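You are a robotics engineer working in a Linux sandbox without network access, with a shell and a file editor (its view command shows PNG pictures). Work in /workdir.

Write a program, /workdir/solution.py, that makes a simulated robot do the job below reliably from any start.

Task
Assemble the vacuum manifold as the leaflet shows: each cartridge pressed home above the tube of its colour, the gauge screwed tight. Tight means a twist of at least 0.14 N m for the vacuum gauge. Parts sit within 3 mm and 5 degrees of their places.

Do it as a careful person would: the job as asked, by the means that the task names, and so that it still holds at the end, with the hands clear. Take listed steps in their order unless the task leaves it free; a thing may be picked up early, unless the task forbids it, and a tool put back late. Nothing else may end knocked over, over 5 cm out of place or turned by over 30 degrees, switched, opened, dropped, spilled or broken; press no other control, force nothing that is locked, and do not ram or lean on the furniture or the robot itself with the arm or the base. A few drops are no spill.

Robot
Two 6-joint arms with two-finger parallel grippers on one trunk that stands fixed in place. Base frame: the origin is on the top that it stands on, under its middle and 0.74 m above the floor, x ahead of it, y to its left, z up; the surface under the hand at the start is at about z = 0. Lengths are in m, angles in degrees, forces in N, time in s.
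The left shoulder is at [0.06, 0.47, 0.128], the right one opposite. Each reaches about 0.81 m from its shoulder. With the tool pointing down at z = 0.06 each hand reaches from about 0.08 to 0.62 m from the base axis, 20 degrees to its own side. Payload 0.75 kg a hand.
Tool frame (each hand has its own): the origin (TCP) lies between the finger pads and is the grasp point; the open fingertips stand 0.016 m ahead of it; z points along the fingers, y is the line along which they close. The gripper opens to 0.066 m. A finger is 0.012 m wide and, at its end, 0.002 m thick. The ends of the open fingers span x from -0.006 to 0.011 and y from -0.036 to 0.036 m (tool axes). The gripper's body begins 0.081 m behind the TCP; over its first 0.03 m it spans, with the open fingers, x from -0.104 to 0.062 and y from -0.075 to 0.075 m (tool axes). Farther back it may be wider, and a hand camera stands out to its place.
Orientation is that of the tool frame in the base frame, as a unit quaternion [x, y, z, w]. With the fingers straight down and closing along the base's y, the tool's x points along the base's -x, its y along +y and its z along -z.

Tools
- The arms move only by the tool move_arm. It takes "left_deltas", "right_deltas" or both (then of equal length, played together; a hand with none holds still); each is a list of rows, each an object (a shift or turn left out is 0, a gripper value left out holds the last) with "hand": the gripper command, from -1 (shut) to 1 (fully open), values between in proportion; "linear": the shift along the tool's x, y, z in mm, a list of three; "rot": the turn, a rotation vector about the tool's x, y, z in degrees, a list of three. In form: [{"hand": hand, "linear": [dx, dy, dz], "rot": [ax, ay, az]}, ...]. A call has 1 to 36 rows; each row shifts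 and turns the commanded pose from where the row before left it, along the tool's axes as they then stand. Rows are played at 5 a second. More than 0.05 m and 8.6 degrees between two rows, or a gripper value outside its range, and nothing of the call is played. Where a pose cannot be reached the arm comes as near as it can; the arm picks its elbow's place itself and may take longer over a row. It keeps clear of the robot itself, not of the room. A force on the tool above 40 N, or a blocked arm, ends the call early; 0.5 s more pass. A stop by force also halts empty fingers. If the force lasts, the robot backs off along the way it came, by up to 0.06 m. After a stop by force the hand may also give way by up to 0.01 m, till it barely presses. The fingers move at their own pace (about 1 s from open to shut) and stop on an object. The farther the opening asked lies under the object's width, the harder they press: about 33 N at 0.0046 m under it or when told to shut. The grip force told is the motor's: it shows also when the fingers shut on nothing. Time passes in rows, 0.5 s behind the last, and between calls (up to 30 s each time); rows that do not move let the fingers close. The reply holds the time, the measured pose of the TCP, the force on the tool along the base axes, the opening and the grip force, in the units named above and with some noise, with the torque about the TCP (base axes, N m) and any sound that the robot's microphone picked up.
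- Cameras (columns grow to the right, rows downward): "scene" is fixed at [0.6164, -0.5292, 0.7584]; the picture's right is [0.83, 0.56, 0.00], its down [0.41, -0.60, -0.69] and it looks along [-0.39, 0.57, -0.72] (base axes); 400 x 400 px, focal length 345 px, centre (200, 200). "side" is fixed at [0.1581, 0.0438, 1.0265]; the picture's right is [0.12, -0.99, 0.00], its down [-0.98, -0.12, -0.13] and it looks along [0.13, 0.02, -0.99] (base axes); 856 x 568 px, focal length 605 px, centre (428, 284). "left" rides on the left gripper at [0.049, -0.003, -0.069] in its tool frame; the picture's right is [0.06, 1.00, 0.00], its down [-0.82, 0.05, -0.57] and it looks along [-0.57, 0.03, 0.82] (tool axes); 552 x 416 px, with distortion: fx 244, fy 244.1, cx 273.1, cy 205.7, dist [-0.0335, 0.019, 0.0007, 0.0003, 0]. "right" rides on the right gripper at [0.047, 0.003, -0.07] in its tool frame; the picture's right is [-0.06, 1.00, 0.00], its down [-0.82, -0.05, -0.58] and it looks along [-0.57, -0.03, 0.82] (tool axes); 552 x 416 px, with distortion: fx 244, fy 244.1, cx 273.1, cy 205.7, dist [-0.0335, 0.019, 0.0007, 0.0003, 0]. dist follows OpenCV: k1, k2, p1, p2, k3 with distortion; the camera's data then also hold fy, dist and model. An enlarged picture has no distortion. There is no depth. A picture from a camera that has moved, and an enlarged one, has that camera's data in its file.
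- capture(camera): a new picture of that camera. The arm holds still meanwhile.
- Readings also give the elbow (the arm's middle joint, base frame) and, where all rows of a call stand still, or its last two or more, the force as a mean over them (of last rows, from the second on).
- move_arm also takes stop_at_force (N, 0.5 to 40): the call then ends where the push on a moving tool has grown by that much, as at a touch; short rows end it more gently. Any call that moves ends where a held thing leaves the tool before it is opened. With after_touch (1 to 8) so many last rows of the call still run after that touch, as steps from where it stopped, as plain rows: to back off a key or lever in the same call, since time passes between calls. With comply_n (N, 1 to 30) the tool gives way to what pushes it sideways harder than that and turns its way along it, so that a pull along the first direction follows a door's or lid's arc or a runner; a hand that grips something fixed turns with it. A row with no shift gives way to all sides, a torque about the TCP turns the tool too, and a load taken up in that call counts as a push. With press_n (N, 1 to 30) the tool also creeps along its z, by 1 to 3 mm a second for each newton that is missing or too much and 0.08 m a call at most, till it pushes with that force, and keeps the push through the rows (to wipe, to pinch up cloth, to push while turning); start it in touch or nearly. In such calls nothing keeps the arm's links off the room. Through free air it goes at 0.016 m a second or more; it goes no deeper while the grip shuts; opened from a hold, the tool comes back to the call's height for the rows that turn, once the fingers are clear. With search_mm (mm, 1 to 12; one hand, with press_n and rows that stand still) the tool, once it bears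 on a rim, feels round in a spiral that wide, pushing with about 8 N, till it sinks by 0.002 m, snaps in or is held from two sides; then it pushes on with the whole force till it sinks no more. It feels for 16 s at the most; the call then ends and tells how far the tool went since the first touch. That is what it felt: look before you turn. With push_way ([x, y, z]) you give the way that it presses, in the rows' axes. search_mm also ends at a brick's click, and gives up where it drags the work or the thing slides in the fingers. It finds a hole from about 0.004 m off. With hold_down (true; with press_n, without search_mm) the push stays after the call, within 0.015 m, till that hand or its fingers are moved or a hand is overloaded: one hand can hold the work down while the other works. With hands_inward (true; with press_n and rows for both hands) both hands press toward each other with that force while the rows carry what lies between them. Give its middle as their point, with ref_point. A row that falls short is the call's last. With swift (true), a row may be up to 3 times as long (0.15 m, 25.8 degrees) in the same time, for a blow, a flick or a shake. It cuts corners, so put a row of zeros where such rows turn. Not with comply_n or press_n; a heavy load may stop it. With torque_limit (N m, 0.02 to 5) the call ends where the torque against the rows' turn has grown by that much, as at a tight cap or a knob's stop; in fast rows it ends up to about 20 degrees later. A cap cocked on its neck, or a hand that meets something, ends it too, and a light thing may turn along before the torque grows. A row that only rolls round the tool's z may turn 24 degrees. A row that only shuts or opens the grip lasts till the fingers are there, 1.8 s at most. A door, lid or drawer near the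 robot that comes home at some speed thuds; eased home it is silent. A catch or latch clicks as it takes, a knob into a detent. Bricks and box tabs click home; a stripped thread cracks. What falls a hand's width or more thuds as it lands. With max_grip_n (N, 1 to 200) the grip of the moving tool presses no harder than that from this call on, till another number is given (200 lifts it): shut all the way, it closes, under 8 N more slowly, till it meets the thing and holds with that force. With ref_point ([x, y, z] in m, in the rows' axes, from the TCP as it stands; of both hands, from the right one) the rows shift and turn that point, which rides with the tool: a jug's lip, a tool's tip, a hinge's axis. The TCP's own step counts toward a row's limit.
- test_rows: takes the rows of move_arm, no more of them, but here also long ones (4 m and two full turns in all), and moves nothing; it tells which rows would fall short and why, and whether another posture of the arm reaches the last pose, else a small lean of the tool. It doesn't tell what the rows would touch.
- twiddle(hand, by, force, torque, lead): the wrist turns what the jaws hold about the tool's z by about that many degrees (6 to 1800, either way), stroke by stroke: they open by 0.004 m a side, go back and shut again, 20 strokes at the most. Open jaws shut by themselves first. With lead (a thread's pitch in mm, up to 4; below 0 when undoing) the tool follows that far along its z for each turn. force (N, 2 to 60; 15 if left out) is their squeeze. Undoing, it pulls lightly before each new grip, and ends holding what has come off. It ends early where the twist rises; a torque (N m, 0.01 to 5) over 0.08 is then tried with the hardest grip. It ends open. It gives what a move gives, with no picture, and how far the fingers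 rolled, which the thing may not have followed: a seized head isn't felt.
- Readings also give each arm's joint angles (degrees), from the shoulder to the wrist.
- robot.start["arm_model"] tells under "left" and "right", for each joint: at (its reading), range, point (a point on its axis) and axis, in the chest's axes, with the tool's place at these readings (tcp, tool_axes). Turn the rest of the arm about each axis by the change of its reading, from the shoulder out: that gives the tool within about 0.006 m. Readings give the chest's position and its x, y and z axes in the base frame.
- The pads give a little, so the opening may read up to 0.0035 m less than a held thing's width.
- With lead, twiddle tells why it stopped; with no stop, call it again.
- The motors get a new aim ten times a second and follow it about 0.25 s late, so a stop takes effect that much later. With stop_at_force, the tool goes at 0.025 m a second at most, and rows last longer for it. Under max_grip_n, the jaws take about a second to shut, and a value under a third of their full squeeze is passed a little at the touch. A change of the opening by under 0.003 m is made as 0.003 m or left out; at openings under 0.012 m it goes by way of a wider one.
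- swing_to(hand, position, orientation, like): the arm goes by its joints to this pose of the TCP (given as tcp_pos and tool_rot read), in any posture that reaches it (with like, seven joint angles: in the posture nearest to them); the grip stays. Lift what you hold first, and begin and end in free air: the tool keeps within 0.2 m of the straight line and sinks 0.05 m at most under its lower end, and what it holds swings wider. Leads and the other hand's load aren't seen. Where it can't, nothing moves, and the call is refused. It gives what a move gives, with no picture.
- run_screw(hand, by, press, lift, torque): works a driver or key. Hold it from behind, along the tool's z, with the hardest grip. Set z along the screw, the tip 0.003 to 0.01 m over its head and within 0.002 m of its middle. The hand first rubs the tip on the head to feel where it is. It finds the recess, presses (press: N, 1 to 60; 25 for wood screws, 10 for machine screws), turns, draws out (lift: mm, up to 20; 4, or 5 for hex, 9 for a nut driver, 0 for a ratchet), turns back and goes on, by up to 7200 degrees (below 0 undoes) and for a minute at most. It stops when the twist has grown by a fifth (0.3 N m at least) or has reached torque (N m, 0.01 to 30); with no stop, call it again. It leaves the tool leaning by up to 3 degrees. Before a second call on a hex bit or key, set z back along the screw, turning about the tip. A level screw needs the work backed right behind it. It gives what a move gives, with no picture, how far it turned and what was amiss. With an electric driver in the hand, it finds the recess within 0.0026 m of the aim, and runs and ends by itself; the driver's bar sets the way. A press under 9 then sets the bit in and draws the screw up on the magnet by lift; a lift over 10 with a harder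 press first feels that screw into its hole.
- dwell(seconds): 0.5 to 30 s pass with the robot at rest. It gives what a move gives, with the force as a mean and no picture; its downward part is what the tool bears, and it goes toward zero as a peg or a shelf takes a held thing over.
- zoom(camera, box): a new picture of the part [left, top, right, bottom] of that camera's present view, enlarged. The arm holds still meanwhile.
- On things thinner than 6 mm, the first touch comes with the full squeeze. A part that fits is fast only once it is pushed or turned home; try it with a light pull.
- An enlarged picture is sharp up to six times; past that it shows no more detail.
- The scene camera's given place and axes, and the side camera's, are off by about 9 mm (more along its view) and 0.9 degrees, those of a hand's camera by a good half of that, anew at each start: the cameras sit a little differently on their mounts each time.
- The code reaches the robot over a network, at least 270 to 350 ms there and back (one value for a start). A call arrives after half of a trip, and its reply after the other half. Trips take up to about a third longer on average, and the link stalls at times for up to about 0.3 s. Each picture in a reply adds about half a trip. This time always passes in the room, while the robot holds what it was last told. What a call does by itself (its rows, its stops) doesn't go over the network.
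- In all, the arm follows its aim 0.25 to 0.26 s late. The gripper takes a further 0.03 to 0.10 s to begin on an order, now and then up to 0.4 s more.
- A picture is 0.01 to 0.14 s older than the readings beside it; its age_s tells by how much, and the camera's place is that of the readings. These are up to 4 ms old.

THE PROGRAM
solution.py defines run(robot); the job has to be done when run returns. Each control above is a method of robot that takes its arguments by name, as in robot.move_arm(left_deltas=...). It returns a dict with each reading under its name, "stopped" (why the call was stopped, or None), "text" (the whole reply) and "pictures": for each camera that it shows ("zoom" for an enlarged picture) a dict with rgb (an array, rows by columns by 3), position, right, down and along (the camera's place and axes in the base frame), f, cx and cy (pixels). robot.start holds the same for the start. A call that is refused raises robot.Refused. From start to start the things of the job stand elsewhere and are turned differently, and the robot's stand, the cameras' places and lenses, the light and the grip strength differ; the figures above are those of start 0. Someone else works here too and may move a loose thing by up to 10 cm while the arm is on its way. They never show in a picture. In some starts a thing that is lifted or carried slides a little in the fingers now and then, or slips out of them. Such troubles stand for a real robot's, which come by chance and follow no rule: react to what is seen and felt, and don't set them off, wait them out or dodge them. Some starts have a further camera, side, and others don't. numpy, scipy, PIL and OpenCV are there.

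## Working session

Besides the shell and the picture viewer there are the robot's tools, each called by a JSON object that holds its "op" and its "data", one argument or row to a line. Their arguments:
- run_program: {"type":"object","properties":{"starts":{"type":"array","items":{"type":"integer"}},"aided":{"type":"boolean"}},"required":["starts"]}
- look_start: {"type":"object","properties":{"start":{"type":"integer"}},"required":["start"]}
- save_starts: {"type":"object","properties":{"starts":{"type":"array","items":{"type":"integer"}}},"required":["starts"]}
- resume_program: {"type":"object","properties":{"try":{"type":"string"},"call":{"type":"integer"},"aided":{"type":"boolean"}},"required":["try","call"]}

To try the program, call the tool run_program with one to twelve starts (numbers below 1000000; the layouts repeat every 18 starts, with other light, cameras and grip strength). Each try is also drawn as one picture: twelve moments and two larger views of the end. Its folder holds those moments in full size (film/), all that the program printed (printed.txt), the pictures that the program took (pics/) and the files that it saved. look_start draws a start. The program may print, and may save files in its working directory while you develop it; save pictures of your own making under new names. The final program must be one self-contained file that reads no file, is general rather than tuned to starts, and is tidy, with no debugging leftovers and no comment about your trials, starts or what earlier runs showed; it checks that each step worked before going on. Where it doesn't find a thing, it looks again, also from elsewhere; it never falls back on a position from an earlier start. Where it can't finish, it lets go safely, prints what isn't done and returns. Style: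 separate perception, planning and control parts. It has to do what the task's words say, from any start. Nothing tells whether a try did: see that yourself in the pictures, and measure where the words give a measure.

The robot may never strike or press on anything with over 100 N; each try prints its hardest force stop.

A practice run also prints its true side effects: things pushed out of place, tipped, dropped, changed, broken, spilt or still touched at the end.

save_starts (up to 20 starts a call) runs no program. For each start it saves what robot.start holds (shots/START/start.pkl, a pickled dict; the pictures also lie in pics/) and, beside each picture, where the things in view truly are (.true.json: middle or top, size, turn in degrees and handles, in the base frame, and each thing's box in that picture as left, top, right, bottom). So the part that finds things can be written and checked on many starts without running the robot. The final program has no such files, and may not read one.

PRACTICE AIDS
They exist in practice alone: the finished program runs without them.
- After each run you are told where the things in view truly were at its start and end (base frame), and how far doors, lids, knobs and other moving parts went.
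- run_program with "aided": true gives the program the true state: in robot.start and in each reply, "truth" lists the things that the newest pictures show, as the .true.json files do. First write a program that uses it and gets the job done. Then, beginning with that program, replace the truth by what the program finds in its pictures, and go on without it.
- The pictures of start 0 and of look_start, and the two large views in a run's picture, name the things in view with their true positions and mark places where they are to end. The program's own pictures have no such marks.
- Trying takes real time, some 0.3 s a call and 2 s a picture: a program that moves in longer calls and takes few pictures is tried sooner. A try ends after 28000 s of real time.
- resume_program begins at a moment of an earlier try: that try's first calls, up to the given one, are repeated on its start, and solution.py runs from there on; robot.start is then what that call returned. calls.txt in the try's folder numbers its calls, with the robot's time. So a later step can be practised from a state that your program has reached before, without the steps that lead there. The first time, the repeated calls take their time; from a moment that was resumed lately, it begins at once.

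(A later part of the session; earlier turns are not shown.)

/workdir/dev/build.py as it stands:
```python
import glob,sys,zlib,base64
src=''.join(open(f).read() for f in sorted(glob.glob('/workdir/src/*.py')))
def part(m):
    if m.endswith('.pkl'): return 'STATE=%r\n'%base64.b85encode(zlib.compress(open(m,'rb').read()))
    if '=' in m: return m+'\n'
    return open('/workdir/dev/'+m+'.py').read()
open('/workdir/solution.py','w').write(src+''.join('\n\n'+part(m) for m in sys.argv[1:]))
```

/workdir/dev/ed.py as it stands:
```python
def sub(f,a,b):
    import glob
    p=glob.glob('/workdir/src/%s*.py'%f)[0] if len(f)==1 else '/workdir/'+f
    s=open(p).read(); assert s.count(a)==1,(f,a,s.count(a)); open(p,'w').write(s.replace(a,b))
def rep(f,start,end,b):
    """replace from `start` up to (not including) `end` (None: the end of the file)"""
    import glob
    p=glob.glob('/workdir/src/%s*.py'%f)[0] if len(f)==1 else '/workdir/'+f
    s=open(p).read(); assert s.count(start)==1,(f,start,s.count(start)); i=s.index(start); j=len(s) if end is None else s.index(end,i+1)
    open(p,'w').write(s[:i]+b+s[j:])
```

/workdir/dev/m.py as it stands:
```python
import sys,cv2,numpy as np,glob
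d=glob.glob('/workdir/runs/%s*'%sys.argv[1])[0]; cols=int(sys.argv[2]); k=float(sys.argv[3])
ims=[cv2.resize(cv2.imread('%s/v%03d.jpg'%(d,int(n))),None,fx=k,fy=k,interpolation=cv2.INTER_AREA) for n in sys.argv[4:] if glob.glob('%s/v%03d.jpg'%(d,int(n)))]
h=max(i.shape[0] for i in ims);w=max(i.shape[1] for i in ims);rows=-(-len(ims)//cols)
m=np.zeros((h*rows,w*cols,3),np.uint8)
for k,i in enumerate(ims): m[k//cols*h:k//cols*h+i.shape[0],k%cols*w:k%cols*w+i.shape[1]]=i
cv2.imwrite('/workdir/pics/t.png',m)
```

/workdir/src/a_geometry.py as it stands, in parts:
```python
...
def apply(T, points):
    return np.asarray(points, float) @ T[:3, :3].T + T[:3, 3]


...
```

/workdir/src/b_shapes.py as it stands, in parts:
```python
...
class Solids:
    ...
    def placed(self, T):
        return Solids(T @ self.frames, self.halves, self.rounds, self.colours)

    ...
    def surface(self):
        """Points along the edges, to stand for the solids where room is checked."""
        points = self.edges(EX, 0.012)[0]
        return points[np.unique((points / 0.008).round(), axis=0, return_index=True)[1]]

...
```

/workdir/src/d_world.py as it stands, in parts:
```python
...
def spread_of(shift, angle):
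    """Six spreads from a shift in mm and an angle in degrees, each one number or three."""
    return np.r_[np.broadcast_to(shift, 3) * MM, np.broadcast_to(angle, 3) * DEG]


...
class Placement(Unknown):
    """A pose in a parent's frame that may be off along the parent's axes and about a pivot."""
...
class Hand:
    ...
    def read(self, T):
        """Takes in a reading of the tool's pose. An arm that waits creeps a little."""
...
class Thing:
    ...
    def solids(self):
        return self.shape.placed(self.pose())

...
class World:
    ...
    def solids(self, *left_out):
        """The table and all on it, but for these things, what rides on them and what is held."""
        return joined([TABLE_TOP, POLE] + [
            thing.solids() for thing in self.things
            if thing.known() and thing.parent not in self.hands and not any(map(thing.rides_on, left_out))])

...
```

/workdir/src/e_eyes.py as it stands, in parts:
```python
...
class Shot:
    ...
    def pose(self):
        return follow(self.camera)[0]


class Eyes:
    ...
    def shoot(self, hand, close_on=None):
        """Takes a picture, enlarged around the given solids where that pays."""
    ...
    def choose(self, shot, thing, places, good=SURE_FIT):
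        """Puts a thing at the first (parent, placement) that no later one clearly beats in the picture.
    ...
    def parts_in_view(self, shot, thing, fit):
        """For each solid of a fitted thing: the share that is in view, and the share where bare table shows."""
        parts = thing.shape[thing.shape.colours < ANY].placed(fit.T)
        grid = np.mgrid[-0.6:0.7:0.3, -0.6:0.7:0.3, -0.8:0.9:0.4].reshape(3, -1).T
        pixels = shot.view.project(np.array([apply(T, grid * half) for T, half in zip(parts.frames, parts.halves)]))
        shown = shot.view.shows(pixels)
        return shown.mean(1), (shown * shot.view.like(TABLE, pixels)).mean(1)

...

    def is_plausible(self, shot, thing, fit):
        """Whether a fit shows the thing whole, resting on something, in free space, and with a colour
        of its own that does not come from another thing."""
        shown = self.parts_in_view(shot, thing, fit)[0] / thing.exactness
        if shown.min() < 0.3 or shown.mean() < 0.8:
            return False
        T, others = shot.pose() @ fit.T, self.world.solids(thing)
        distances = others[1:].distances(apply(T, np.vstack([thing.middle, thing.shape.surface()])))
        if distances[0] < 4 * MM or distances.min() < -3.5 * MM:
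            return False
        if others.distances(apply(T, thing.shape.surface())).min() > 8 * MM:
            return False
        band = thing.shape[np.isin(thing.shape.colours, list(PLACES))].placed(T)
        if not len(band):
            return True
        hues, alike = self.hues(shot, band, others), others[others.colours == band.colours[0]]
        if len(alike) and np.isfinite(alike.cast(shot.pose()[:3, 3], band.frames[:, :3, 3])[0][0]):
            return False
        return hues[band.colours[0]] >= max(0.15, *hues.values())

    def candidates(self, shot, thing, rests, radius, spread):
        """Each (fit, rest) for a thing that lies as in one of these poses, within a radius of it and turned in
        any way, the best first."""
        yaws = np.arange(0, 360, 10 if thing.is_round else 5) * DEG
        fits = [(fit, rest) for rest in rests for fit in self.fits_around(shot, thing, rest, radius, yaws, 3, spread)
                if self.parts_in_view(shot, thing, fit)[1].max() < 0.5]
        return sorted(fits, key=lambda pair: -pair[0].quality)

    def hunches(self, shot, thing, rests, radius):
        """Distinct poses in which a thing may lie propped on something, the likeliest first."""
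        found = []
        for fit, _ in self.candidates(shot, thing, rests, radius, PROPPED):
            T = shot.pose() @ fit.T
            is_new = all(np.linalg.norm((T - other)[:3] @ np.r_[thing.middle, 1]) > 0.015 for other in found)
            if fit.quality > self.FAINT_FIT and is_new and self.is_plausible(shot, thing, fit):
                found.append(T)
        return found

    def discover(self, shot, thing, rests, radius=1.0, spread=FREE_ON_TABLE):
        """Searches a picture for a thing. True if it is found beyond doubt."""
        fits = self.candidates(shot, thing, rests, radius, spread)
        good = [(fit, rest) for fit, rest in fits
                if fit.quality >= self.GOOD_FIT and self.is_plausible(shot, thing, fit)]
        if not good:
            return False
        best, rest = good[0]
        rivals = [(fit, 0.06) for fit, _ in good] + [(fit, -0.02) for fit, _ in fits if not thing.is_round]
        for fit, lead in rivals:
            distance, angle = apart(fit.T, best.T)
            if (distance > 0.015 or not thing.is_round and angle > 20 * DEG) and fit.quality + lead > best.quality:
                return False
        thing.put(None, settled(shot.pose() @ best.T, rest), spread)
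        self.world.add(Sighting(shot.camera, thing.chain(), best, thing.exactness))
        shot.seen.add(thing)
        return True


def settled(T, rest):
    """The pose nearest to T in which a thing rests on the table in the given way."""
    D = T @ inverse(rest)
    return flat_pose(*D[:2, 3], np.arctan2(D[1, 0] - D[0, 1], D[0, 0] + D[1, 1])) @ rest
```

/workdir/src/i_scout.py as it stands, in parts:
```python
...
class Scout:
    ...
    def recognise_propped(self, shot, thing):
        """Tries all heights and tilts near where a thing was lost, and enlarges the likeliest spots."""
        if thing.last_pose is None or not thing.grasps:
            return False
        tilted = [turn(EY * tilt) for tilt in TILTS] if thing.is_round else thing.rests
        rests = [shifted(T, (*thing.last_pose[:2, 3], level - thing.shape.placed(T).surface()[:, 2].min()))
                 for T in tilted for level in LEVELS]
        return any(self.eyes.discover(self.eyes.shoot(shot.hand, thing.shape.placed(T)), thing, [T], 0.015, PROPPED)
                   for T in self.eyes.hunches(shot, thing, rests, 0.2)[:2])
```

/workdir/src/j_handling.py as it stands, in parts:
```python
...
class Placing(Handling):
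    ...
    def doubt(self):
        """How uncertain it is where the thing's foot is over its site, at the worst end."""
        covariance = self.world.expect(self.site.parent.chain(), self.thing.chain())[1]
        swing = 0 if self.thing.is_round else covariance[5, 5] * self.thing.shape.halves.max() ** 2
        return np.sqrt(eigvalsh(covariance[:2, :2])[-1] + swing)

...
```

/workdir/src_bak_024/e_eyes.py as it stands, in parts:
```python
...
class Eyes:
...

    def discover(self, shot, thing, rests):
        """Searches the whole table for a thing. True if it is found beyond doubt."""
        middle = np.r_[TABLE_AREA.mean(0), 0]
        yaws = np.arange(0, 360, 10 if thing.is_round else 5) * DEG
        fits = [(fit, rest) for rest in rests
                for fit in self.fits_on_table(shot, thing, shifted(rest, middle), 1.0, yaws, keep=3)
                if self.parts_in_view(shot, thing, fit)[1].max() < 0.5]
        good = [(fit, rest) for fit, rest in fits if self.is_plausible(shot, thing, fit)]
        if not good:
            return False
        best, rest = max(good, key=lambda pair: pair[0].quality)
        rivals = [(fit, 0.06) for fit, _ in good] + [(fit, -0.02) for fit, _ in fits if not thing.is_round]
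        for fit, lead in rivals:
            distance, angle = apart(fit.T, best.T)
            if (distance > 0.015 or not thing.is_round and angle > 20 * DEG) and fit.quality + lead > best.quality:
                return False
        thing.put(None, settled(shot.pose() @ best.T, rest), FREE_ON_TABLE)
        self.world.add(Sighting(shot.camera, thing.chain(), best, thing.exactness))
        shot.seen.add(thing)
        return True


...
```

View /workdir/pics/t.png

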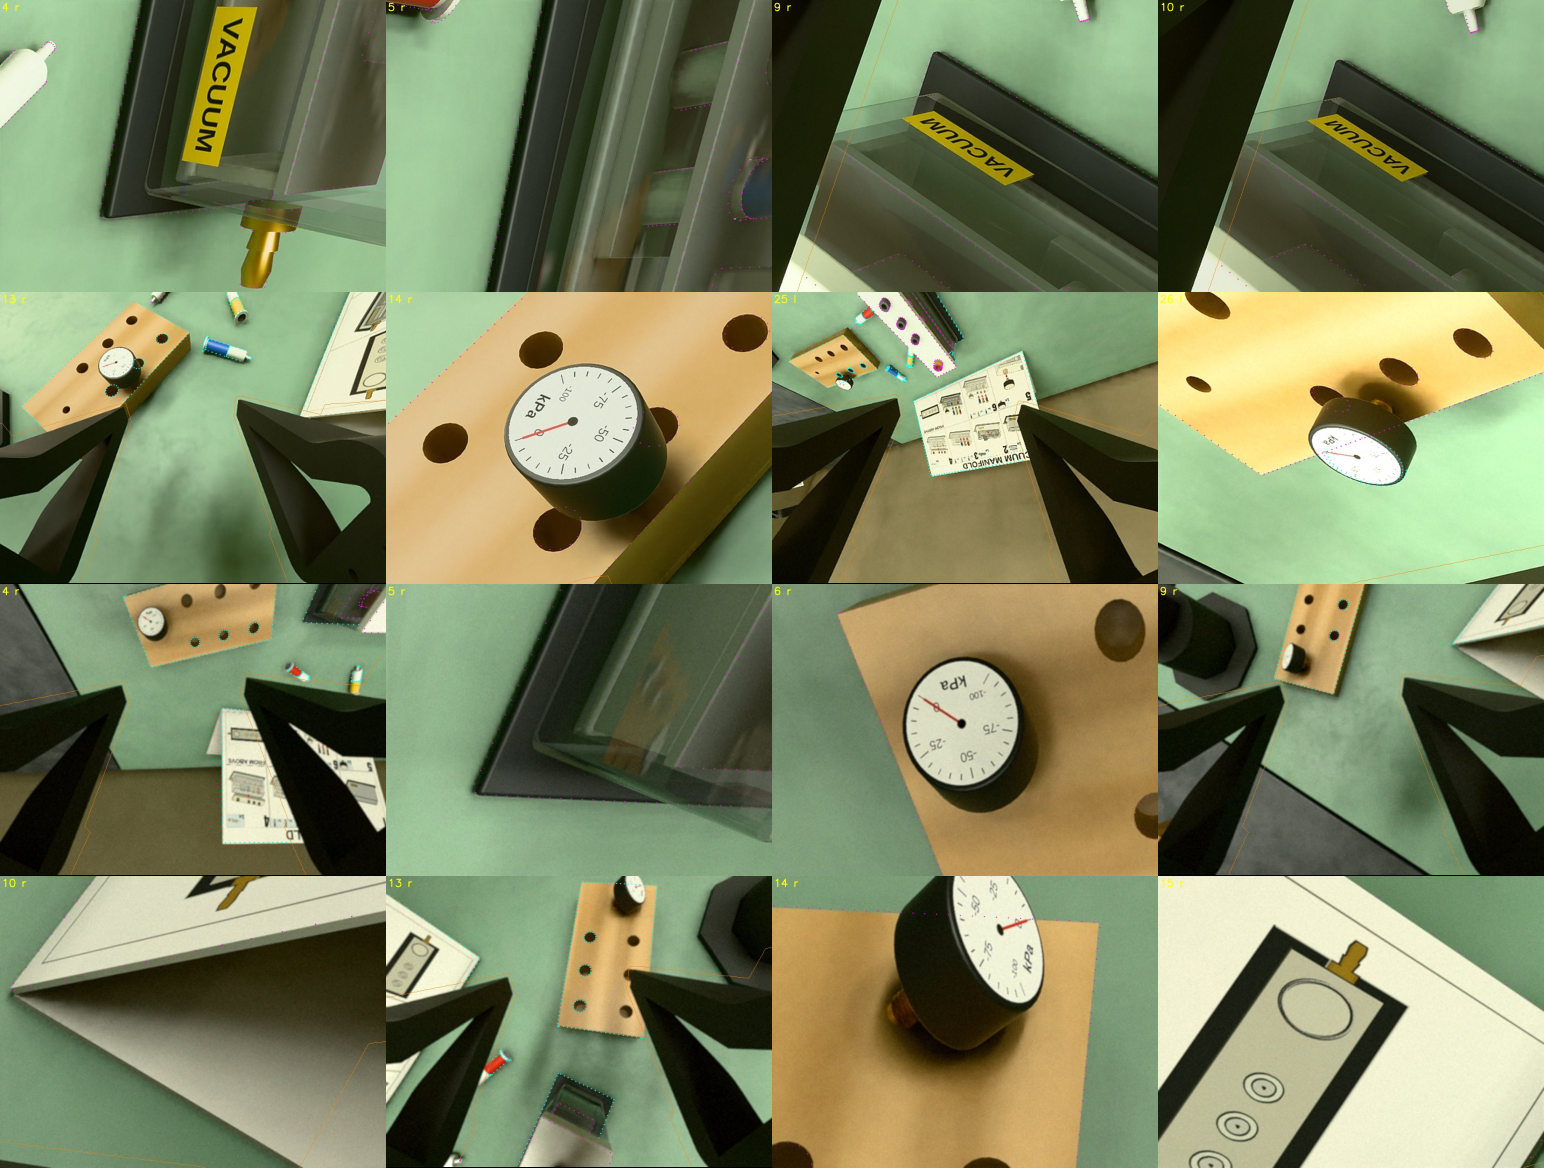

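```bash
cd /workdir; export OMP_NUM_THREADS=1 OPENBLAS_NUM_THREADS=1; cat > /tmp/e.py <<'E'
exec(open('/workdir/dev/ed.py').read())
rep('e','''    def is_plausible(self''','''        band = thing.shape[np.isin''','''    def is_plausible(self, shot, thing, fit, sunk=0.0):
        """Whether a fit shows the thing whole, resting on something, in free space but for a share that may be
        sunk in a hole, and with a colour of its own that does not come from another thing."""
        shown = self.parts_in_view(shot, thing, fit)[0] / thing.exactness
        if shown.min() < 0.3 or shown.mean() < 0.8:
            return False
        T, others = shot.pose() @ fit.T, self.world.solids(thing)
        points = apply(T, np.vstack([thing.middle, thing.shape.surface()]))
        distances = others[1:].distances(points)
        if distances[0] < 4 * MM or (distances < -3.5 * MM).mean() > sunk or others.distances(points).min() > 8 * MM:
            return False
''')
sub('e','''and self.is_plausible(shot, thing, fit):
                found''','''and self.is_plausible(shot, thing, fit, sunk=0.2):
                found''')
rep('e','''    def candidates(self''','''        yaws = np.arange(0, 360''','''    def candidates(self, shot, thing, rests, radius, spread):
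        """Each (fit, rest) for a thing that lies as in one of these poses, within a radius of it and turned in
        any way, the best first."""
''')
sub('e','''    def discover(self, shot, thing, rests, radius=1.0, spread=FREE_ON_TABLE):
        """Searches a picture for a thing. True if it is found beyond doubt."""
        fits = self.candidates(shot, thing, rests, radius, spread)
''','''    def discover(self, shot, thing, rests):
        """Searches the table for a thing. True if it is found beyond doubt."""
        fits = self.candidates(shot, thing, rests, 1.0, FREE_ON_TABLE)
''')
sub('e','''settled(shot.pose() @ best.T, rest), spread)''','''settled(shot.pose() @ best.T, rest), FREE_ON_TABLE)''')
rep('i','''        return any(self.eyes.discover(self.eyes.shoot''',None,'''        for T in self.eyes.hunches(shot, thing, rests, 0.2)[:4]:
            place = None, Placement(T, spread_of((5, 5, 7), 8), apply(T, thing.middle))
            if self.eyes.choose(self.eyes.shoot(shot.hand, thing.shape.placed(T)), thing, [place]):
                return True
        return False
''')
E
python3 /tmp/e.py; python3 dev/build.py harness runs/031_start27/state_lid.pkl 'LOSE="gauge"' HAND=1 p1
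```

```text
(no output)
```

{"op": "resume_program", "data": {
  "try": "031_start27",
  "call": 303,
  "aided": true
}}

```text
start 27: the program ran to its end; ended at 797 s after 114 calls; force stops 0; side effects: none; picture: runs/035_start27/film.png
truly, at the start (base frame, m): manifold tank middle [0.299, 0.038, 0.053], turned 0.0 degrees; collection rack middle [0.443, 0.198, 0.042], turned -92.0 degrees; manifold lid middle [0.173, 0.249, 0.016], turned -78.0 degrees; red collection tube middle [0.23, -0.237, 0.042], turned -101.0 degrees; yellow collection tube middle [0.221, -0.286, 0.042], turned -101.0 degrees; blue collection tube middle [0.24, -0.188, 0.042], turned -101.0 degrees; vacuum gauge middle [0.239, -0.346, 0.04], turned -101.0 degrees; red cartridge middle [0.227, -0.087, 0.009], turned -94.0 degrees; yellow cartridge middle [0.356, -0.073, 0.009], turned 129.0 degrees; blue cartridge middle [0.383, -0.165, 0.009], turned 5.0 degrees; cartridge stand middle [0.254, -0.273, 0.016], turned -101.0 degrees; leaflet middle [0.605, -0.01, 0.133], turned -90.0 degrees
truly, at the end (base frame, m): manifold tank middle [0.299, 0.038, 0.053], turned 0.0 degrees; collection rack middle [0.288, 0.04, 0.056], turned 0.0 degrees; manifold lid middle [0.289, 0.039, 0.116], turned 0.0 degrees; red collection tube middle [0.22, 0.039, 0.057], turned -62.0 degrees; yellow collection tube middle [0.254, 0.04, 0.057], turned -60.0 degrees; blue collection tube middle [0.288, 0.039, 0.057], turned -84.0 degrees; vacuum gauge middle [0.359, 0.039, 0.14], turned -90.0 degrees; red cartridge middle [0.227, -0.087, 0.009], turned -94.0 degrees; yellow cartridge middle [0.356, -0.073, 0.009], turned 129.0 degrees; blue cartridge middle [0.383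, -0.165, 0.009], turned 5.0 degrees; cartridge stand middle [0.253, -0.274, 0.016], turned -101.0 degrees; top plate middle [0.275, 0.865, 0.014], turned -84.0 degrees; glassware stand middle [0.165, -0.88, 0.017], turned -90.0 degrees
```

```bash
cd /workdir; grep -v -E "slide|see |MISS|turn|discover|grip" runs/035_start27/notes.txt | cut -c1-170 | head -40; python3 dev/build.py harness runs/031_start19/state_lid.pkl 'LOSE="gauge"' HAND=1 p1
```

```text
  0 STATE lid
  0 FIND gauge t=535
  4   choose gauge False  [0.295, -0.278, 0.051] z[0.032, 0.07] yaw-89.0 tilt0
  5   choose gauge 0  [0.295, -0.278, 0.051] z[0.032, 0.07] yaw-89.0 tilt0
  5 VERIFY gauge t=539
  8 TAKE right gauge t=550 lean -20 open 64 cost 0.0
 16    STOPPED: stopped in row 7 (right hand): the held thing left the tool; the commanded pose is now the measured one
 16 TROUBLE the gauge slipped out of the fingers
 16 FIND gauge t=565
 21   choose gauge 0  [0.292, -0.278, 0.051] z[0.032, 0.07] yaw-96.0 tilt0
 21 VERIFY gauge t=572
 24 TAKE right gauge t=584 lean -20 open 64 cost 0.0
 35   choose gauge 0 slid [-0.8  0.7  0.6] [1.9 0.5 0. ] [0.293, -0.279, 0.083] z[0.064, 0.103] yaw-96.0 tilt1
 35 PUT gauge on lid t=602 h 0 open 56 cost 0.0
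 38   choose gauge 0 slid [ 0.5 -0.4 -0.8] [-1.  -0.2 -0. ] [0.361, 0.038, 0.171] z[0.151, 0.191] yaw-91.0 tilt2
 41   foot [-0.1  0.3 11. ] tilt [ 0.4 -0.8] doubt 0.44 [0.358, 0.039, 0.155] z[0.136, 0.174] yaw-91.0 tilt1
 41   WATCH
 46   foot [ 0.2 -0.1 10.4] tilt [ 0.3 -1. ] doubt 0.24 [0.358, 0.039, 0.154] z[0.135, 0.174] yaw-91.0 tilt1
 50   foot [-0.1  0.1  0.8] tilt [ 0.4 -0.5] doubt 0.27 [0.358, 0.039, 0.145] z[0.126, 0.164] yaw-91.0 tilt0
 50   IN 0.8 + 0.0
 55   foot [-0.1  0.1  1. ] tilt [ 0.3 -0.4] doubt 0.27 [0.358, 0.039, 0.145] z[0.126, 0.164] yaw-90.0 tilt0
 55 PLACED gauge [-0.1  0.1  1. ] tilt [ 0.3 -0.4] [0.358, 0.039, 0.145] z[0.126, 0.164] yaw-90.0 tilt0
 55 STATE gauge
 55 SCREW left t=629 lean -15 stroke 180
 94    STOPPED: stopped in row 25 (left hand): the torque grew by the amount asked; the commanded pose is now the measured one
112 SCREWED True [69.9  0.3 22.1] [-0.8  0.4 70. ] [0.359, 0.039, 0.14] z[0.121, 0.159] yaw-90.0 tilt0 [0.299, 0.038, 0.053] z[0.0, 0.106] yaw0.0 tilt0
112 STATE tight
114 END t=796
```

{"op": "resume_program", "data": {
  "try": "031_start19",
  "call": 250,
  "aided": true
}}

```text
start 19: the program ran to its end; ended at 857 s after 155 calls; force stops 0; side effects: none; picture: runs/036_start19/film.png
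truly, at the start (base frame, m): manifold tank middle [0.254, -0.043, 0.053], turned 87.0 degrees; collection rack middle [0.531, 0.261, 0.042], turned -138.0 degrees; manifold lid middle [0.038, 0.158, 0.016], turned 134.0 degrees; red collection tube middle [0.243, -0.321, 0.042], turned -78.0 degrees; yellow collection tube middle [0.253, -0.37, 0.042], turned -78.0 degrees; blue collection tube middle [0.232, -0.272, 0.042], turned -78.0 degrees; vacuum gauge middle [0.294, -0.418, 0.04], turned -78.0 degrees; red cartridge middle [0.385, -0.132, 0.008], turned -24.0 degrees; yellow cartridge middle [0.403, 0.008, 0.009], turned -153.0 degrees; blue cartridge middle [0.113, -0.002, 0.009], turned 133.0 degrees; cartridge stand middle [0.278, -0.344, 0.016], turned -78.0 degrees
truly, at the end (base frame, m): manifold tank middle [0.254, -0.043, 0.053], turned 87.0 degrees; collection rack middle [0.255, -0.054, 0.056], turned 87.0 degrees; manifold lid middle [0.254, -0.055, 0.116], turned 87.0 degrees; vacuum gauge middle [0.258, 0.014, 0.14], turned 45.0 degrees; red cartridge middle [0.385, -0.132, 0.008], turned -24.0 degrees; yellow cartridge middle [0.403, 0.008, 0.009], turned -153.0 degrees; blue cartridge middle [0.113, -0.002, 0.009], turned 133.0 degrees; cartridge stand middle [0.276, -0.345, 0.016], turned -78.0 degrees
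```

```bash
cd /workdir; grep -v -E "slide|see |MISS|turn|discover|grip" runs/036_start19/notes.txt | cut -c1-170 | head -40
```

```text
  0 STATE lid
  0 FIND gauge t=486
  5   choose gauge False  [0.283, -0.421, 0.045] z[0.016, 0.073] yaw-77.0 tilt39
  6   choose gauge 0  [0.283, -0.421, 0.045] z[0.016, 0.073] yaw-77.0 tilt39
  6 VERIFY gauge t=492
  9 TAKE right gauge t=507 lean 20 open 64 cost 0.0
 20   choose gauge 0 slid [-0.3  0.3 -0.4] [-0.5 -0.8 -0. ] [0.281, -0.421, 0.078] z[0.05, 0.106] yaw-76.0 tilt39
 20 PUT gauge on lid t=526 h 0 open 56 cost 0.1
 22    STOPPED: stopped in row 10 (right hand): the held thing left the tool; the commanded pose is now the measured one
 22 TROUBLE the gauge slipped out of the fingers
 22 FIND gauge t=530
 26   choose gauge 0  [0.428, -0.316, 0.019] z[0.0, 0.038] yaw-89.0 tilt180
 26 VERIFY gauge t=534
 29 TAKE right gauge t=548 lean -150 open 64 cost 2.1
 38    STOPPED: stopped in row 8 (right hand): the held thing left the tool; the commanded pose is now the measured one
 38 TROUBLE the gauge slipped out of the fingers
 38 FIND gauge t=573
 42 VERIFY gauge t=580
 45 TAKE right gauge t=585 lean -150 open 64 cost 0.1
 54   choose gauge 0 slid [ 0.9 -1.2  1.5] [-1.3 -1.8  0. ] [0.438, -0.316, 0.052] z[0.033, 0.071] yaw-92.0 tilt179
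 54 PUT gauge on None t=607 h 0 open 56 cost 0.3
 57   choose gauge 0 slid [-0.3  0.4 -1.7] [-1.  -0.6  0. ] [0.088, -0.204, 0.057] z[0.027, 0.087] yaw-118.0 tilt93
 65 PLACED gauge [5.7 4.8 0.7] tilt [-47.2  32.4] [0.091, -0.195, 0.021] z[-0.008, 0.049] yaw-123.0 tilt91
 65 TAKE right gauge t=628 lean 40 open 64 cost 0.2
 76   choose gauge False  [0.092, -0.197, 0.055] z[0.026, 0.084] yaw-123.0 tilt91
 77   choose gauge False  [0.092, -0.197, 0.055] z[0.027, 0.084] yaw-123.0 tilt91
 77 PUT gauge on lid t=652 h 0 open 56 cost 0.1
 81   choose gauge 0 slid [-0.1  0.4 -1.1] [-0.9 -0.2 -0. ] [0.252, 0.018, 0.165] z[0.146, 0.185] yaw44.0 tilt1
 84   foot [-0.9 -0.3 10.6] tilt [-0.   0.3] doubt 0.41 [0.254, 0.016, 0.156] z[0.136, 0.175] yaw44.0 tilt1
 87   foot [-0.4 -0.2 -0.2] tilt [ 1.2 -0.8] doubt 0.81 [0.256, 0.015, 0.145] z[0.126, 0.164] yaw43.0 tilt0
 87   IN -0.2 + 0.0
 91   foot [ 0.7 -0.2 -1.1] tilt [ 0.2 -0.3] doubt 0.40 [0.256, 0.015, 0.145] z[0.126, 0.164] yaw43.0 tilt0
 91 PLACED gauge [ 0.7 -0.2 -1.1] tilt [ 0.2 -0.3] [0.256, 0.015, 0.145] z[0.126, 0.164] yaw43.0 tilt0
 91 STATE gauge
 91 SCREW left t=681 lean 0 stroke 180
132    STOPPED: stopped in row 25 (left hand): the torque grew by the amount asked; the commanded pose is now the measured one
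153 SCREWED True [70.1 -0.7 21.1] [ -0.3   0.1 -50. ] [0.258, 0.014, 0.14] z[0.121, 0.159] yaw45.0 tilt0 [0.254, -0.043, 0.053] z[0.0, 0.106] yaw87.0 tilt0
153 STATE tight
155 END t=856
```

```bash
cd /workdir; sed -n '/TAKE/,/FIND/p' runs/035_start27/notes.txt | head -20 | cut -c1-150; echo; sed -n '/TAKE/,/FIND/p' runs/036_start19/notes.txt | grep -E "grip|STOPPED|slide|TAKE" | head -24 | cut -c1-150; grep -l "held thing left" runs/*/notes.txt; grep -c "held thing left" runs/0{28,29,30,31}*/notes.txt | grep -v ":0"
```

```text
  8 TAKE right gauge t=550 lean -20 open 64 cost 0.0
 11   r see gauge q0.79 n97 moved [1.1 0.8 0.6] [ 0.1 -0.3 -0. ]
 12   slide 38: off [0.5 0.1 1. ] 0.5° F [0.9 0.1 4.5]
 13   r see gauge q0.71 n195 moved [ 0.5 -0.  -0.1] [-0.3 -0.   0. ]
 14   slide 23: off [ 1.1 -0.2 -0.8] 0.1° F [2.8 0.3 4.2]
 15   grip 0 -> 40.5 33.1
 16    STOPPED: stopped in row 7 (right hand): the held thing left the tool; the commanded pose is now the measured one
 16 TROUBLE the gauge slipped out of the fingers
 16 FIND gauge t=565
 24 TAKE right gauge t=584 lean -20 open 64 cost 0.0
 27   r see gauge q0.69 n96 moved [1.5 0.2 0.9] [ 0.4  0.5 -0. ]
 28   slide 36: off [-0.9  0.6  0.8] 0.2° F [-0.9  0.2  4.1]
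 29   r see gauge q0.57 n195 moved [-0.2 -0.2  0.3] [ 0.3  1.  -0. ]
 30   slide 3: off [-1.6  0.4 -0.5] 0.3° F [-4.8 -3.6 -1.6]
 31   slide 2: off [0.7 0.3 0.4] 0.4° F [-4.2 -2.9  0.3]
 32   slide 20: off [ 0.3  0.9 -1.2] 0.3° F [-2.7 -2.1 -0.8]
 33   grip 0 -> 40.5 32.5
 34   slide 35: off [ 0.1 -0.4 -2.8] 0.7° F [-0.1  0.6 -7.5]
 35   choose gauge 0 slid [-0.8  0.7  0.6] [1.9 0.5 0. ] [0.293, -0.279, 0.083] z[0.064, 0.103] yaw-96.0 tilt1
 35 PUT gauge on lid t=602 h 0 open 56 cost 0.0

  9 TAKE right gauge t=507 lean 20 open 64 cost 0.0
 13   slide 36: off [-0.5  0.1  0.7] 0.2° F [-0.1  1.1  4.2]
 15   slide 3: off [ 1.7  0.1 -0.1] 0.2° F [ 2.7  1.6 -1.4]
 16   slide 2: off [-0.9 -0.6 -0.8] 0.1° F [ 6.5  2.2 -1.8]
 17   slide 20: off [-0.2  0.7  0.3] 0.1° F [-0.3  0.   4.5]
 18   grip 0 -> 40.6 31.9
 19   slide 35: off [-2.1 -0.2 -1.6] 0.4° F [ 2.   0.5 -6.1]
 22    STOPPED: stopped in row 10 (right hand): the held thing left the tool; the commanded pose is now the measured one
 29 TAKE right gauge t=548 lean -150 open 64 cost 2.1
 33   slide 37: off [-1.   1.3  0.9] 0.3° F [-5.1 -3.3  3.3]
 35   slide 3: off [1.1 0.4 0.9] 0.7° F [-2.4 -0.6  0.7]
 36   slide 20: off [-0.7  0.1  0.8] 0.1° F [-5.2 -2.   2.9]
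 37   grip 0 -> 40.2 31.9
 38    STOPPED: stopped in row 8 (right hand): the held thing left the tool; the commanded pose is now the measured one
 45 TAKE right gauge t=585 lean -150 open 64 cost 0.1
 49   slide 39: off [ 0.8 -0.3  2.2] 0.4° F [0.2 0.5 4. ]
 51   slide 24: off [0.3 1.  0.5] 0.1° F [0.6 1.3 3.9]
 52   grip 0 -> 40.2 31.9
 53   slide 35: off [-0.8 -0.9 -2. ] 0.6° F [ 0.2  0.2 -6.9]
 59   slide 9: off [ 0.1 -1.4 -0.7] 0.3° F [-0.4 -1.   2.6]
 60   slide 27: off [0.5 0.1 0.9] 0.2° F [-0.1 -1.   9.2]
 61   slide 1: off [0.8 0.3 0.5] 0.3° F [ 0.7  0.  11.9]
 62   slide 0: off [0.1 0.1 0.1] 0.4° F [1.5 0.  3. ]
 63   grip 56 -> 56.2 0.1
runs/020_start4/notes.txt
runs/029_start3/notes.txt
runs/035_start27/notes.txt
runs/036_start19/notes.txt
runs/029_start3/notes.txt:1
```

```bash
cd /workdir; python3 dev/build.py harness runs/031_start25/state_rack.pkl 'LOSE="red tube"' HAND=1 p1
```

```text
(no output)
```

{"op": "resume_program", "data": {
  "try": "031_start25",
  "call": 125,
  "aided": true
}}

```text
start 25: the program ran to its end; ended at 466 s after 92 calls; force stops 0; side effects: none; picture: runs/037_start25/film.png
truly, at the start (base frame, m): manifold tank middle [0.281, 0.079, 0.053], turned 1.0 degrees; collection rack middle [0.381, 0.356, 0.042], turned -76.0 degrees; manifold lid middle [0.102, 0.291, 0.016], turned -145.0 degrees; red collection tube middle [0.187, -0.213, 0.042], turned -88.0 degrees; yellow collection tube middle [0.188, -0.263, 0.042], turned -88.0 degrees; blue collection tube middle [0.185, -0.163, 0.042], turned -88.0 degrees; vacuum gauge middle [0.22, -0.317, 0.04], turned -88.0 degrees; red cartridge middle [0.347, -0.121, 0.009], turned 149.0 degrees; yellow cartridge middle [0.125, -0.028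, 0.009], turned 68.0 degrees; blue cartridge middle [0.419, -0.184, 0.009], turned -86.0 degrees; cartridge stand middle [0.217, -0.242, 0.016], turned -88.0 degrees; leaflet middle [0.607, 0.03, 0.133], turned -84.0 degrees
truly, at the end (base frame, m): manifold tank middle [0.281, 0.079, 0.053], turned 1.0 degrees; collection rack middle [0.269, 0.081, 0.056], turned 1.0 degrees; manifold lid middle [0.102, 0.291, 0.016], turned -145.0 degrees; red collection tube middle [0.202, 0.08, 0.057], turned -153.0 degrees; yellow collection tube middle [0.189, -0.263, 0.042], turned -89.0 degrees; blue collection tube middle [0.186, -0.163, 0.042], turned -89.0 degrees; vacuum gauge middle [0.22, -0.317, 0.04], turned -89.0 degrees; red cartridge middle [0.347, -0.121, 0.009], turned 149.0 degrees; yellow cartridge middle [0.125, -0.028, 0.009], turned 68.0 degrees; blue cartridge middle [0.419, -0.184, 0.009], turned -86.0 degrees; glassware stand middle [0.165, -0.83, 0.017], turned -90.0 degrees; cartridge stand middle [0.218, -0.242, 0.016], turned -89.0 degrees
```

```bash
cd /workdir; grep -v -E "slide|see |MISS|turn|discover|grip|foot" runs/037_start25/notes.txt | cut -c1-170 | head -40; python3 dev/build.py harness runs/031_start26/state_red_tube.pkl 'LOSE="yellow tube"' HAND=1 p1
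```

```text
  0 STATE rack
  0 FIND red tube t=250
  4   choose red tube False  [0.197, -0.188, 0.07] z[0.032, 0.107] yaw-99.0 tilt0
  5   choose red tube False  [0.197, -0.188, 0.07] z[0.032, 0.107] yaw-99.0 tilt0
  6   choose red tube False  [0.197, -0.188, 0.07] z[0.032, 0.107] yaw-99.0 tilt0
  6   choose red tube False  [0.197, -0.188, 0.07] z[0.032, 0.107] yaw-99.0 tilt0
 12   choose red tube False  [0.197, -0.188, 0.07] z[0.032, 0.107] yaw-99.0 tilt0
 13   choose red tube False  [0.197, -0.188, 0.07] z[0.032, 0.107] yaw-99.0 tilt0
 14   choose red tube False  [0.197, -0.188, 0.07] z[0.032, 0.107] yaw-99.0 tilt0
 15   choose red tube False  [0.197, -0.188, 0.07] z[0.032, 0.107] yaw-99.0 tilt0
 15   choose red tube 0  [0.197, -0.188, 0.07] z[0.032, 0.107] yaw-99.0 tilt0
 15 VERIFY red tube t=277
 29 VERIFY red tube t=317
 32 TAKE right red tube t=322 lean -68 open 38 cost 0.1
 41   choose red tube 0 slid [ 0.4 -0.1  0.4] [ 0.1  0.  -0. ] [0.029, -0.232, 0.041] z[0.031, 0.051] yaw173.0 tilt90
 41 PUT red tube on stand t=361 h 0 open 30 cost 0.2
 44   choose red tube 0 slid [ 1.6 -0.   0. ] [-0.  -0.9 -0. ] [0.188, -0.213, 0.086] z[0.048, 0.123] yaw-13.0 tilt0
 47   WATCH
 56   IN 16.3 + 0.0
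 63 PLACED red tube [0.8 0.5 0.5] tilt [-0.   0.1] [0.188, -0.212, 0.042] z[0.004, 0.079] yaw-12.0 tilt0
 63 TAKE right red tube t=398 lean 10 open 38 cost 0.0
 74   choose red tube 0 slid [ 0.6 -0.4 -0.1] [-0.3 -0.5  0. ] [0.188, -0.213, 0.083] z[0.045, 0.12] yaw-12.0 tilt1
 74 PUT red tube on rack t=428 h 0 open 20 cost 0.8
 77   choose red tube 0 slid [-0.1  0.   0.4] [-0.  0.  0.] [0.203, 0.08, 0.163] z[0.125, 0.201] yaw-153.0 tilt1
 84   IN 30.0 + 0.0
 90 PLACED red tube [0.7 0.8 0.2] tilt [ 0.1 -0.5] [0.202, 0.08, 0.057] z[0.019, 0.094] yaw-153.0 tilt0
 90 STATE red_tube
 92 END t=466
```

{"op": "resume_program", "data": {
  "try": "031_start26",
  "call": 142,
  "aided": true
}}

```text
start 26: the program ran to its end; ended at 2093 s after 552 calls; force stops 0; side effects: none; picture: runs/038_start26/film.png
truly, at the start (base frame, m): manifold tank middle [0.328, 0.063, 0.053], turned 94.0 degrees; collection rack middle [0.448, 0.372, 0.042], turned -101.0 degrees; manifold lid middle [0.076, 0.207, 0.016], turned -120.0 degrees; red collection tube middle [0.223, -0.18, 0.042], turned -94.0 degrees; yellow collection tube middle [0.22, -0.23, 0.042], turned -94.0 degrees; blue collection tube middle [0.226, -0.13, 0.042], turned -94.0 degrees; vacuum gauge middle [0.246, -0.287, 0.04], turned -94.0 degrees; red cartridge middle [0.444, 0.075, 0.009], turned 96.0 degrees; yellow cartridge middle [0.449, -0.258, 0.009], turned -170.0 degrees; blue cartridge middle [0.384, -0.156, 0.009], turned -50.0 degrees; leaflet middle [0.602, 0.009, 0.133], turned -90.0 degrees; cartridge stand middle [0.251, -0.212, 0.016], turned -94.0 degrees
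truly, at the end (base frame, m): manifold tank middle [0.328, 0.063, 0.053], turned 94.0 degrees; collection rack middle [0.328, 0.051, 0.056], turned 93.0 degrees; manifold lid middle [0.076, 0.207, 0.016], turned -120.0 degrees; red collection tube middle [0.332, -0.017, 0.057], turned -147.0 degrees; yellow collection tube middle [0.33, 0.017, 0.057], turned 78.0 degrees; blue collection tube middle [0.226, -0.131, 0.042], turned -95.0 degrees; vacuum gauge middle [0.246, -0.288, 0.04], turned -94.0 degrees; red cartridge middle [0.444, 0.075, 0.009], turned 96.0 degrees; yellow cartridge middle [0.449, -0.258, 0.009], turned -170.0 degrees; blue cartridge middle [0.384, -0.156, 0.009], turned -50.0 degrees; glassware stand middle [0.165, -0.83, 0.017], turned -90.0 degrees; cartridge stand middle [0.25, -0.213, 0.016], turned -94.0 degrees
```

```bash
cd /workdir; grep -v -E "slide|see |MISS|turn|discover|grip|foot" runs/038_start26/notes.txt | cut -c1-170 | head -40
```

```text
  0 STATE red_tube
  0 FIND yellow tube t=273
  4   choose yellow tube False  [0.249, -0.184, 0.07] z[0.032, 0.107] yaw-101.0 tilt0
  4   choose yellow tube False  [0.249, -0.184, 0.07] z[0.032, 0.107] yaw-101.0 tilt0
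  7   choose yellow tube False  [0.249, -0.184, 0.07] z[0.032, 0.107] yaw-101.0 tilt0
 11   choose yellow tube False  [0.249, -0.184, 0.07] z[0.032, 0.107] yaw-101.0 tilt0
 12   choose yellow tube False  [0.249, -0.184, 0.07] z[0.032, 0.107] yaw-101.0 tilt0
 13   choose yellow tube False  [0.249, -0.184, 0.07] z[0.032, 0.107] yaw-101.0 tilt0
 13   choose yellow tube False  [0.249, -0.184, 0.07] z[0.032, 0.107] yaw-101.0 tilt0
 18   choose yellow tube False  [0.249, -0.184, 0.07] z[0.032, 0.107] yaw-101.0 tilt0
 22   choose yellow tube False  [0.249, -0.184, 0.07] z[0.032, 0.107] yaw-101.0 tilt0
 23   choose yellow tube False  [0.249, -0.184, 0.07] z[0.032, 0.107] yaw-101.0 tilt0
 23   choose yellow tube False  [0.249, -0.184, 0.07] z[0.032, 0.107] yaw-101.0 tilt0
 27   choose yellow tube False  [0.249, -0.184, 0.07] z[0.032, 0.107] yaw-101.0 tilt0
 28   choose yellow tube False  [0.249, -0.184, 0.07] z[0.032, 0.107] yaw-101.0 tilt0
 29   choose yellow tube False  [0.249, -0.184, 0.07] z[0.032, 0.107] yaw-101.0 tilt0
 30   choose yellow tube False  [0.249, -0.184, 0.07] z[0.032, 0.107] yaw-101.0 tilt0
 30   choose yellow tube False  [0.249, -0.184, 0.07] z[0.032, 0.107] yaw-101.0 tilt0
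 33   choose yellow tube False  [0.249, -0.184, 0.07] z[0.032, 0.107] yaw-101.0 tilt0
 37   choose yellow tube False  [0.249, -0.184, 0.07] z[0.032, 0.107] yaw-101.0 tilt0
 37   choose yellow tube False  [0.249, -0.184, 0.07] z[0.032, 0.107] yaw-101.0 tilt0
 41   choose yellow tube False  [0.249, -0.184, 0.07] z[0.032, 0.107] yaw-101.0 tilt0
 42   choose yellow tube False  [0.249, -0.184, 0.07] z[0.032, 0.107] yaw-101.0 tilt0
 43   choose yellow tube False  [0.249, -0.184, 0.07] z[0.032, 0.107] yaw-101.0 tilt0
 44   choose yellow tube False  [0.249, -0.184, 0.07] z[0.032, 0.107] yaw-101.0 tilt0
 44   choose yellow tube False  [0.249, -0.184, 0.07] z[0.032, 0.107] yaw-101.0 tilt0
 48   choose yellow tube False  [0.249, -0.184, 0.07] z[0.032, 0.107] yaw-101.0 tilt0
 52   choose yellow tube False  [0.249, -0.184, 0.07] z[0.032, 0.107] yaw-101.0 tilt0
 53   choose yellow tube False  [0.249, -0.184, 0.07] z[0.032, 0.107] yaw-101.0 tilt0
 54   choose yellow tube False  [0.249, -0.184, 0.07] z[0.032, 0.107] yaw-101.0 tilt0
 55   choose yellow tube False  [0.249, -0.184, 0.07] z[0.032, 0.107] yaw-101.0 tilt0
 55   choose yellow tube False  [0.249, -0.184, 0.07] z[0.032, 0.107] yaw-101.0 tilt0
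 60   choose yellow tube False  [0.249, -0.184, 0.07] z[0.032, 0.107] yaw-101.0 tilt0
 63   choose yellow tube False  [0.249, -0.184, 0.07] z[0.032, 0.107] yaw-101.0 tilt0
 66   choose yellow tube False  [0.249, -0.184, 0.07] z[0.032, 0.107] yaw-101.0 tilt0
 70   choose yellow tube False  [0.249, -0.184, 0.07] z[0.032, 0.107] yaw-101.0 tilt0
 70   choose yellow tube False  [0.249, -0.184, 0.07] z[0.032, 0.107] yaw-101.0 tilt0
 74   choose yellow tube False  [0.249, -0.184, 0.07] z[0.032, 0.107] yaw-101.0 tilt0
 74   choose yellow tube False  [0.249, -0.184, 0.07] z[0.032, 0.107] yaw-101.0 tilt0
 77   choose yellow tube False  [0.249, -0.184, 0.07] z[0.032, 0.107] yaw-101.0 tilt0
```

```bash
cd /workdir; python3 dev/m.py 038_start26 4 0.35 3 4 7 10 11 12 13 22; grep -v -E "slide|see |MISS|turn|discover|grip|foot|False" runs/038_start26/notes.txt | cut -c1-150 | head -30
```

```text
  0 STATE red_tube
  0 FIND yellow tube t=273
 83   choose yellow tube 0  [0.249, -0.184, 0.07] z[0.032, 0.107] yaw-101.0 tilt0
 83 VERIFY yellow tube t=550
 95 TROUBLE the yellow tube cannot be found
 95 FIND yellow tube t=580
179   choose yellow tube 0  [0.249, -0.184, 0.07] z[0.032, 0.107] yaw-101.0 tilt0
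179 VERIFY yellow tube t=847
192 TROUBLE the yellow tube cannot be found
192 FIND yellow tube t=877
281   choose yellow tube 0  [0.249, -0.184, 0.07] z[0.032, 0.107] yaw-101.0 tilt0
281 VERIFY yellow tube t=1181
293 TROUBLE the yellow tube cannot be found
293 FIND yellow tube t=1217
380   choose yellow tube 0  [0.249, -0.184, 0.07] z[0.032, 0.107] yaw-101.0 tilt0
380 VERIFY yellow tube t=1525
392 TROUBLE the yellow tube cannot be found
392 FIND yellow tube t=1558
462   choose yellow tube 0  [-0.057, -0.189, 0.008] z[-0.002, 0.019] yaw177.0 tilt90
462 VERIFY yellow tube t=1863
474 TROUBLE the yellow tube cannot be found
474 FIND yellow tube t=1893
480 VERIFY yellow tube t=1924
483 TAKE right yellow tube t=1932 lean -90 open 38 cost 0.0
493   choose yellow tube 0 slid [-0.3 -0.4  0.3] [-0.2  0.3 -0. ] [-0.057, -0.191, 0.041] z[0.03, 0.052] yaw176.0 tilt91
493 PUT yellow tube on stand t=1976 h 9 open 30 cost 2.3
496   choose yellow tube 0 slid [-0.8  0.1 -0.2] [-0.   0.6  0. ] [0.216, -0.226, 0.087] z[0.05, 0.125] yaw126.0 tilt1
499   WATCH
508   IN 16.2 + 0.0
514 PLACED yellow tube [-0.6 -0.5  0.2] tilt [ 0.1 -0.1] [0.219, -0.231, 0.042] z[0.004, 0.079] yaw129.0 tilt0
```

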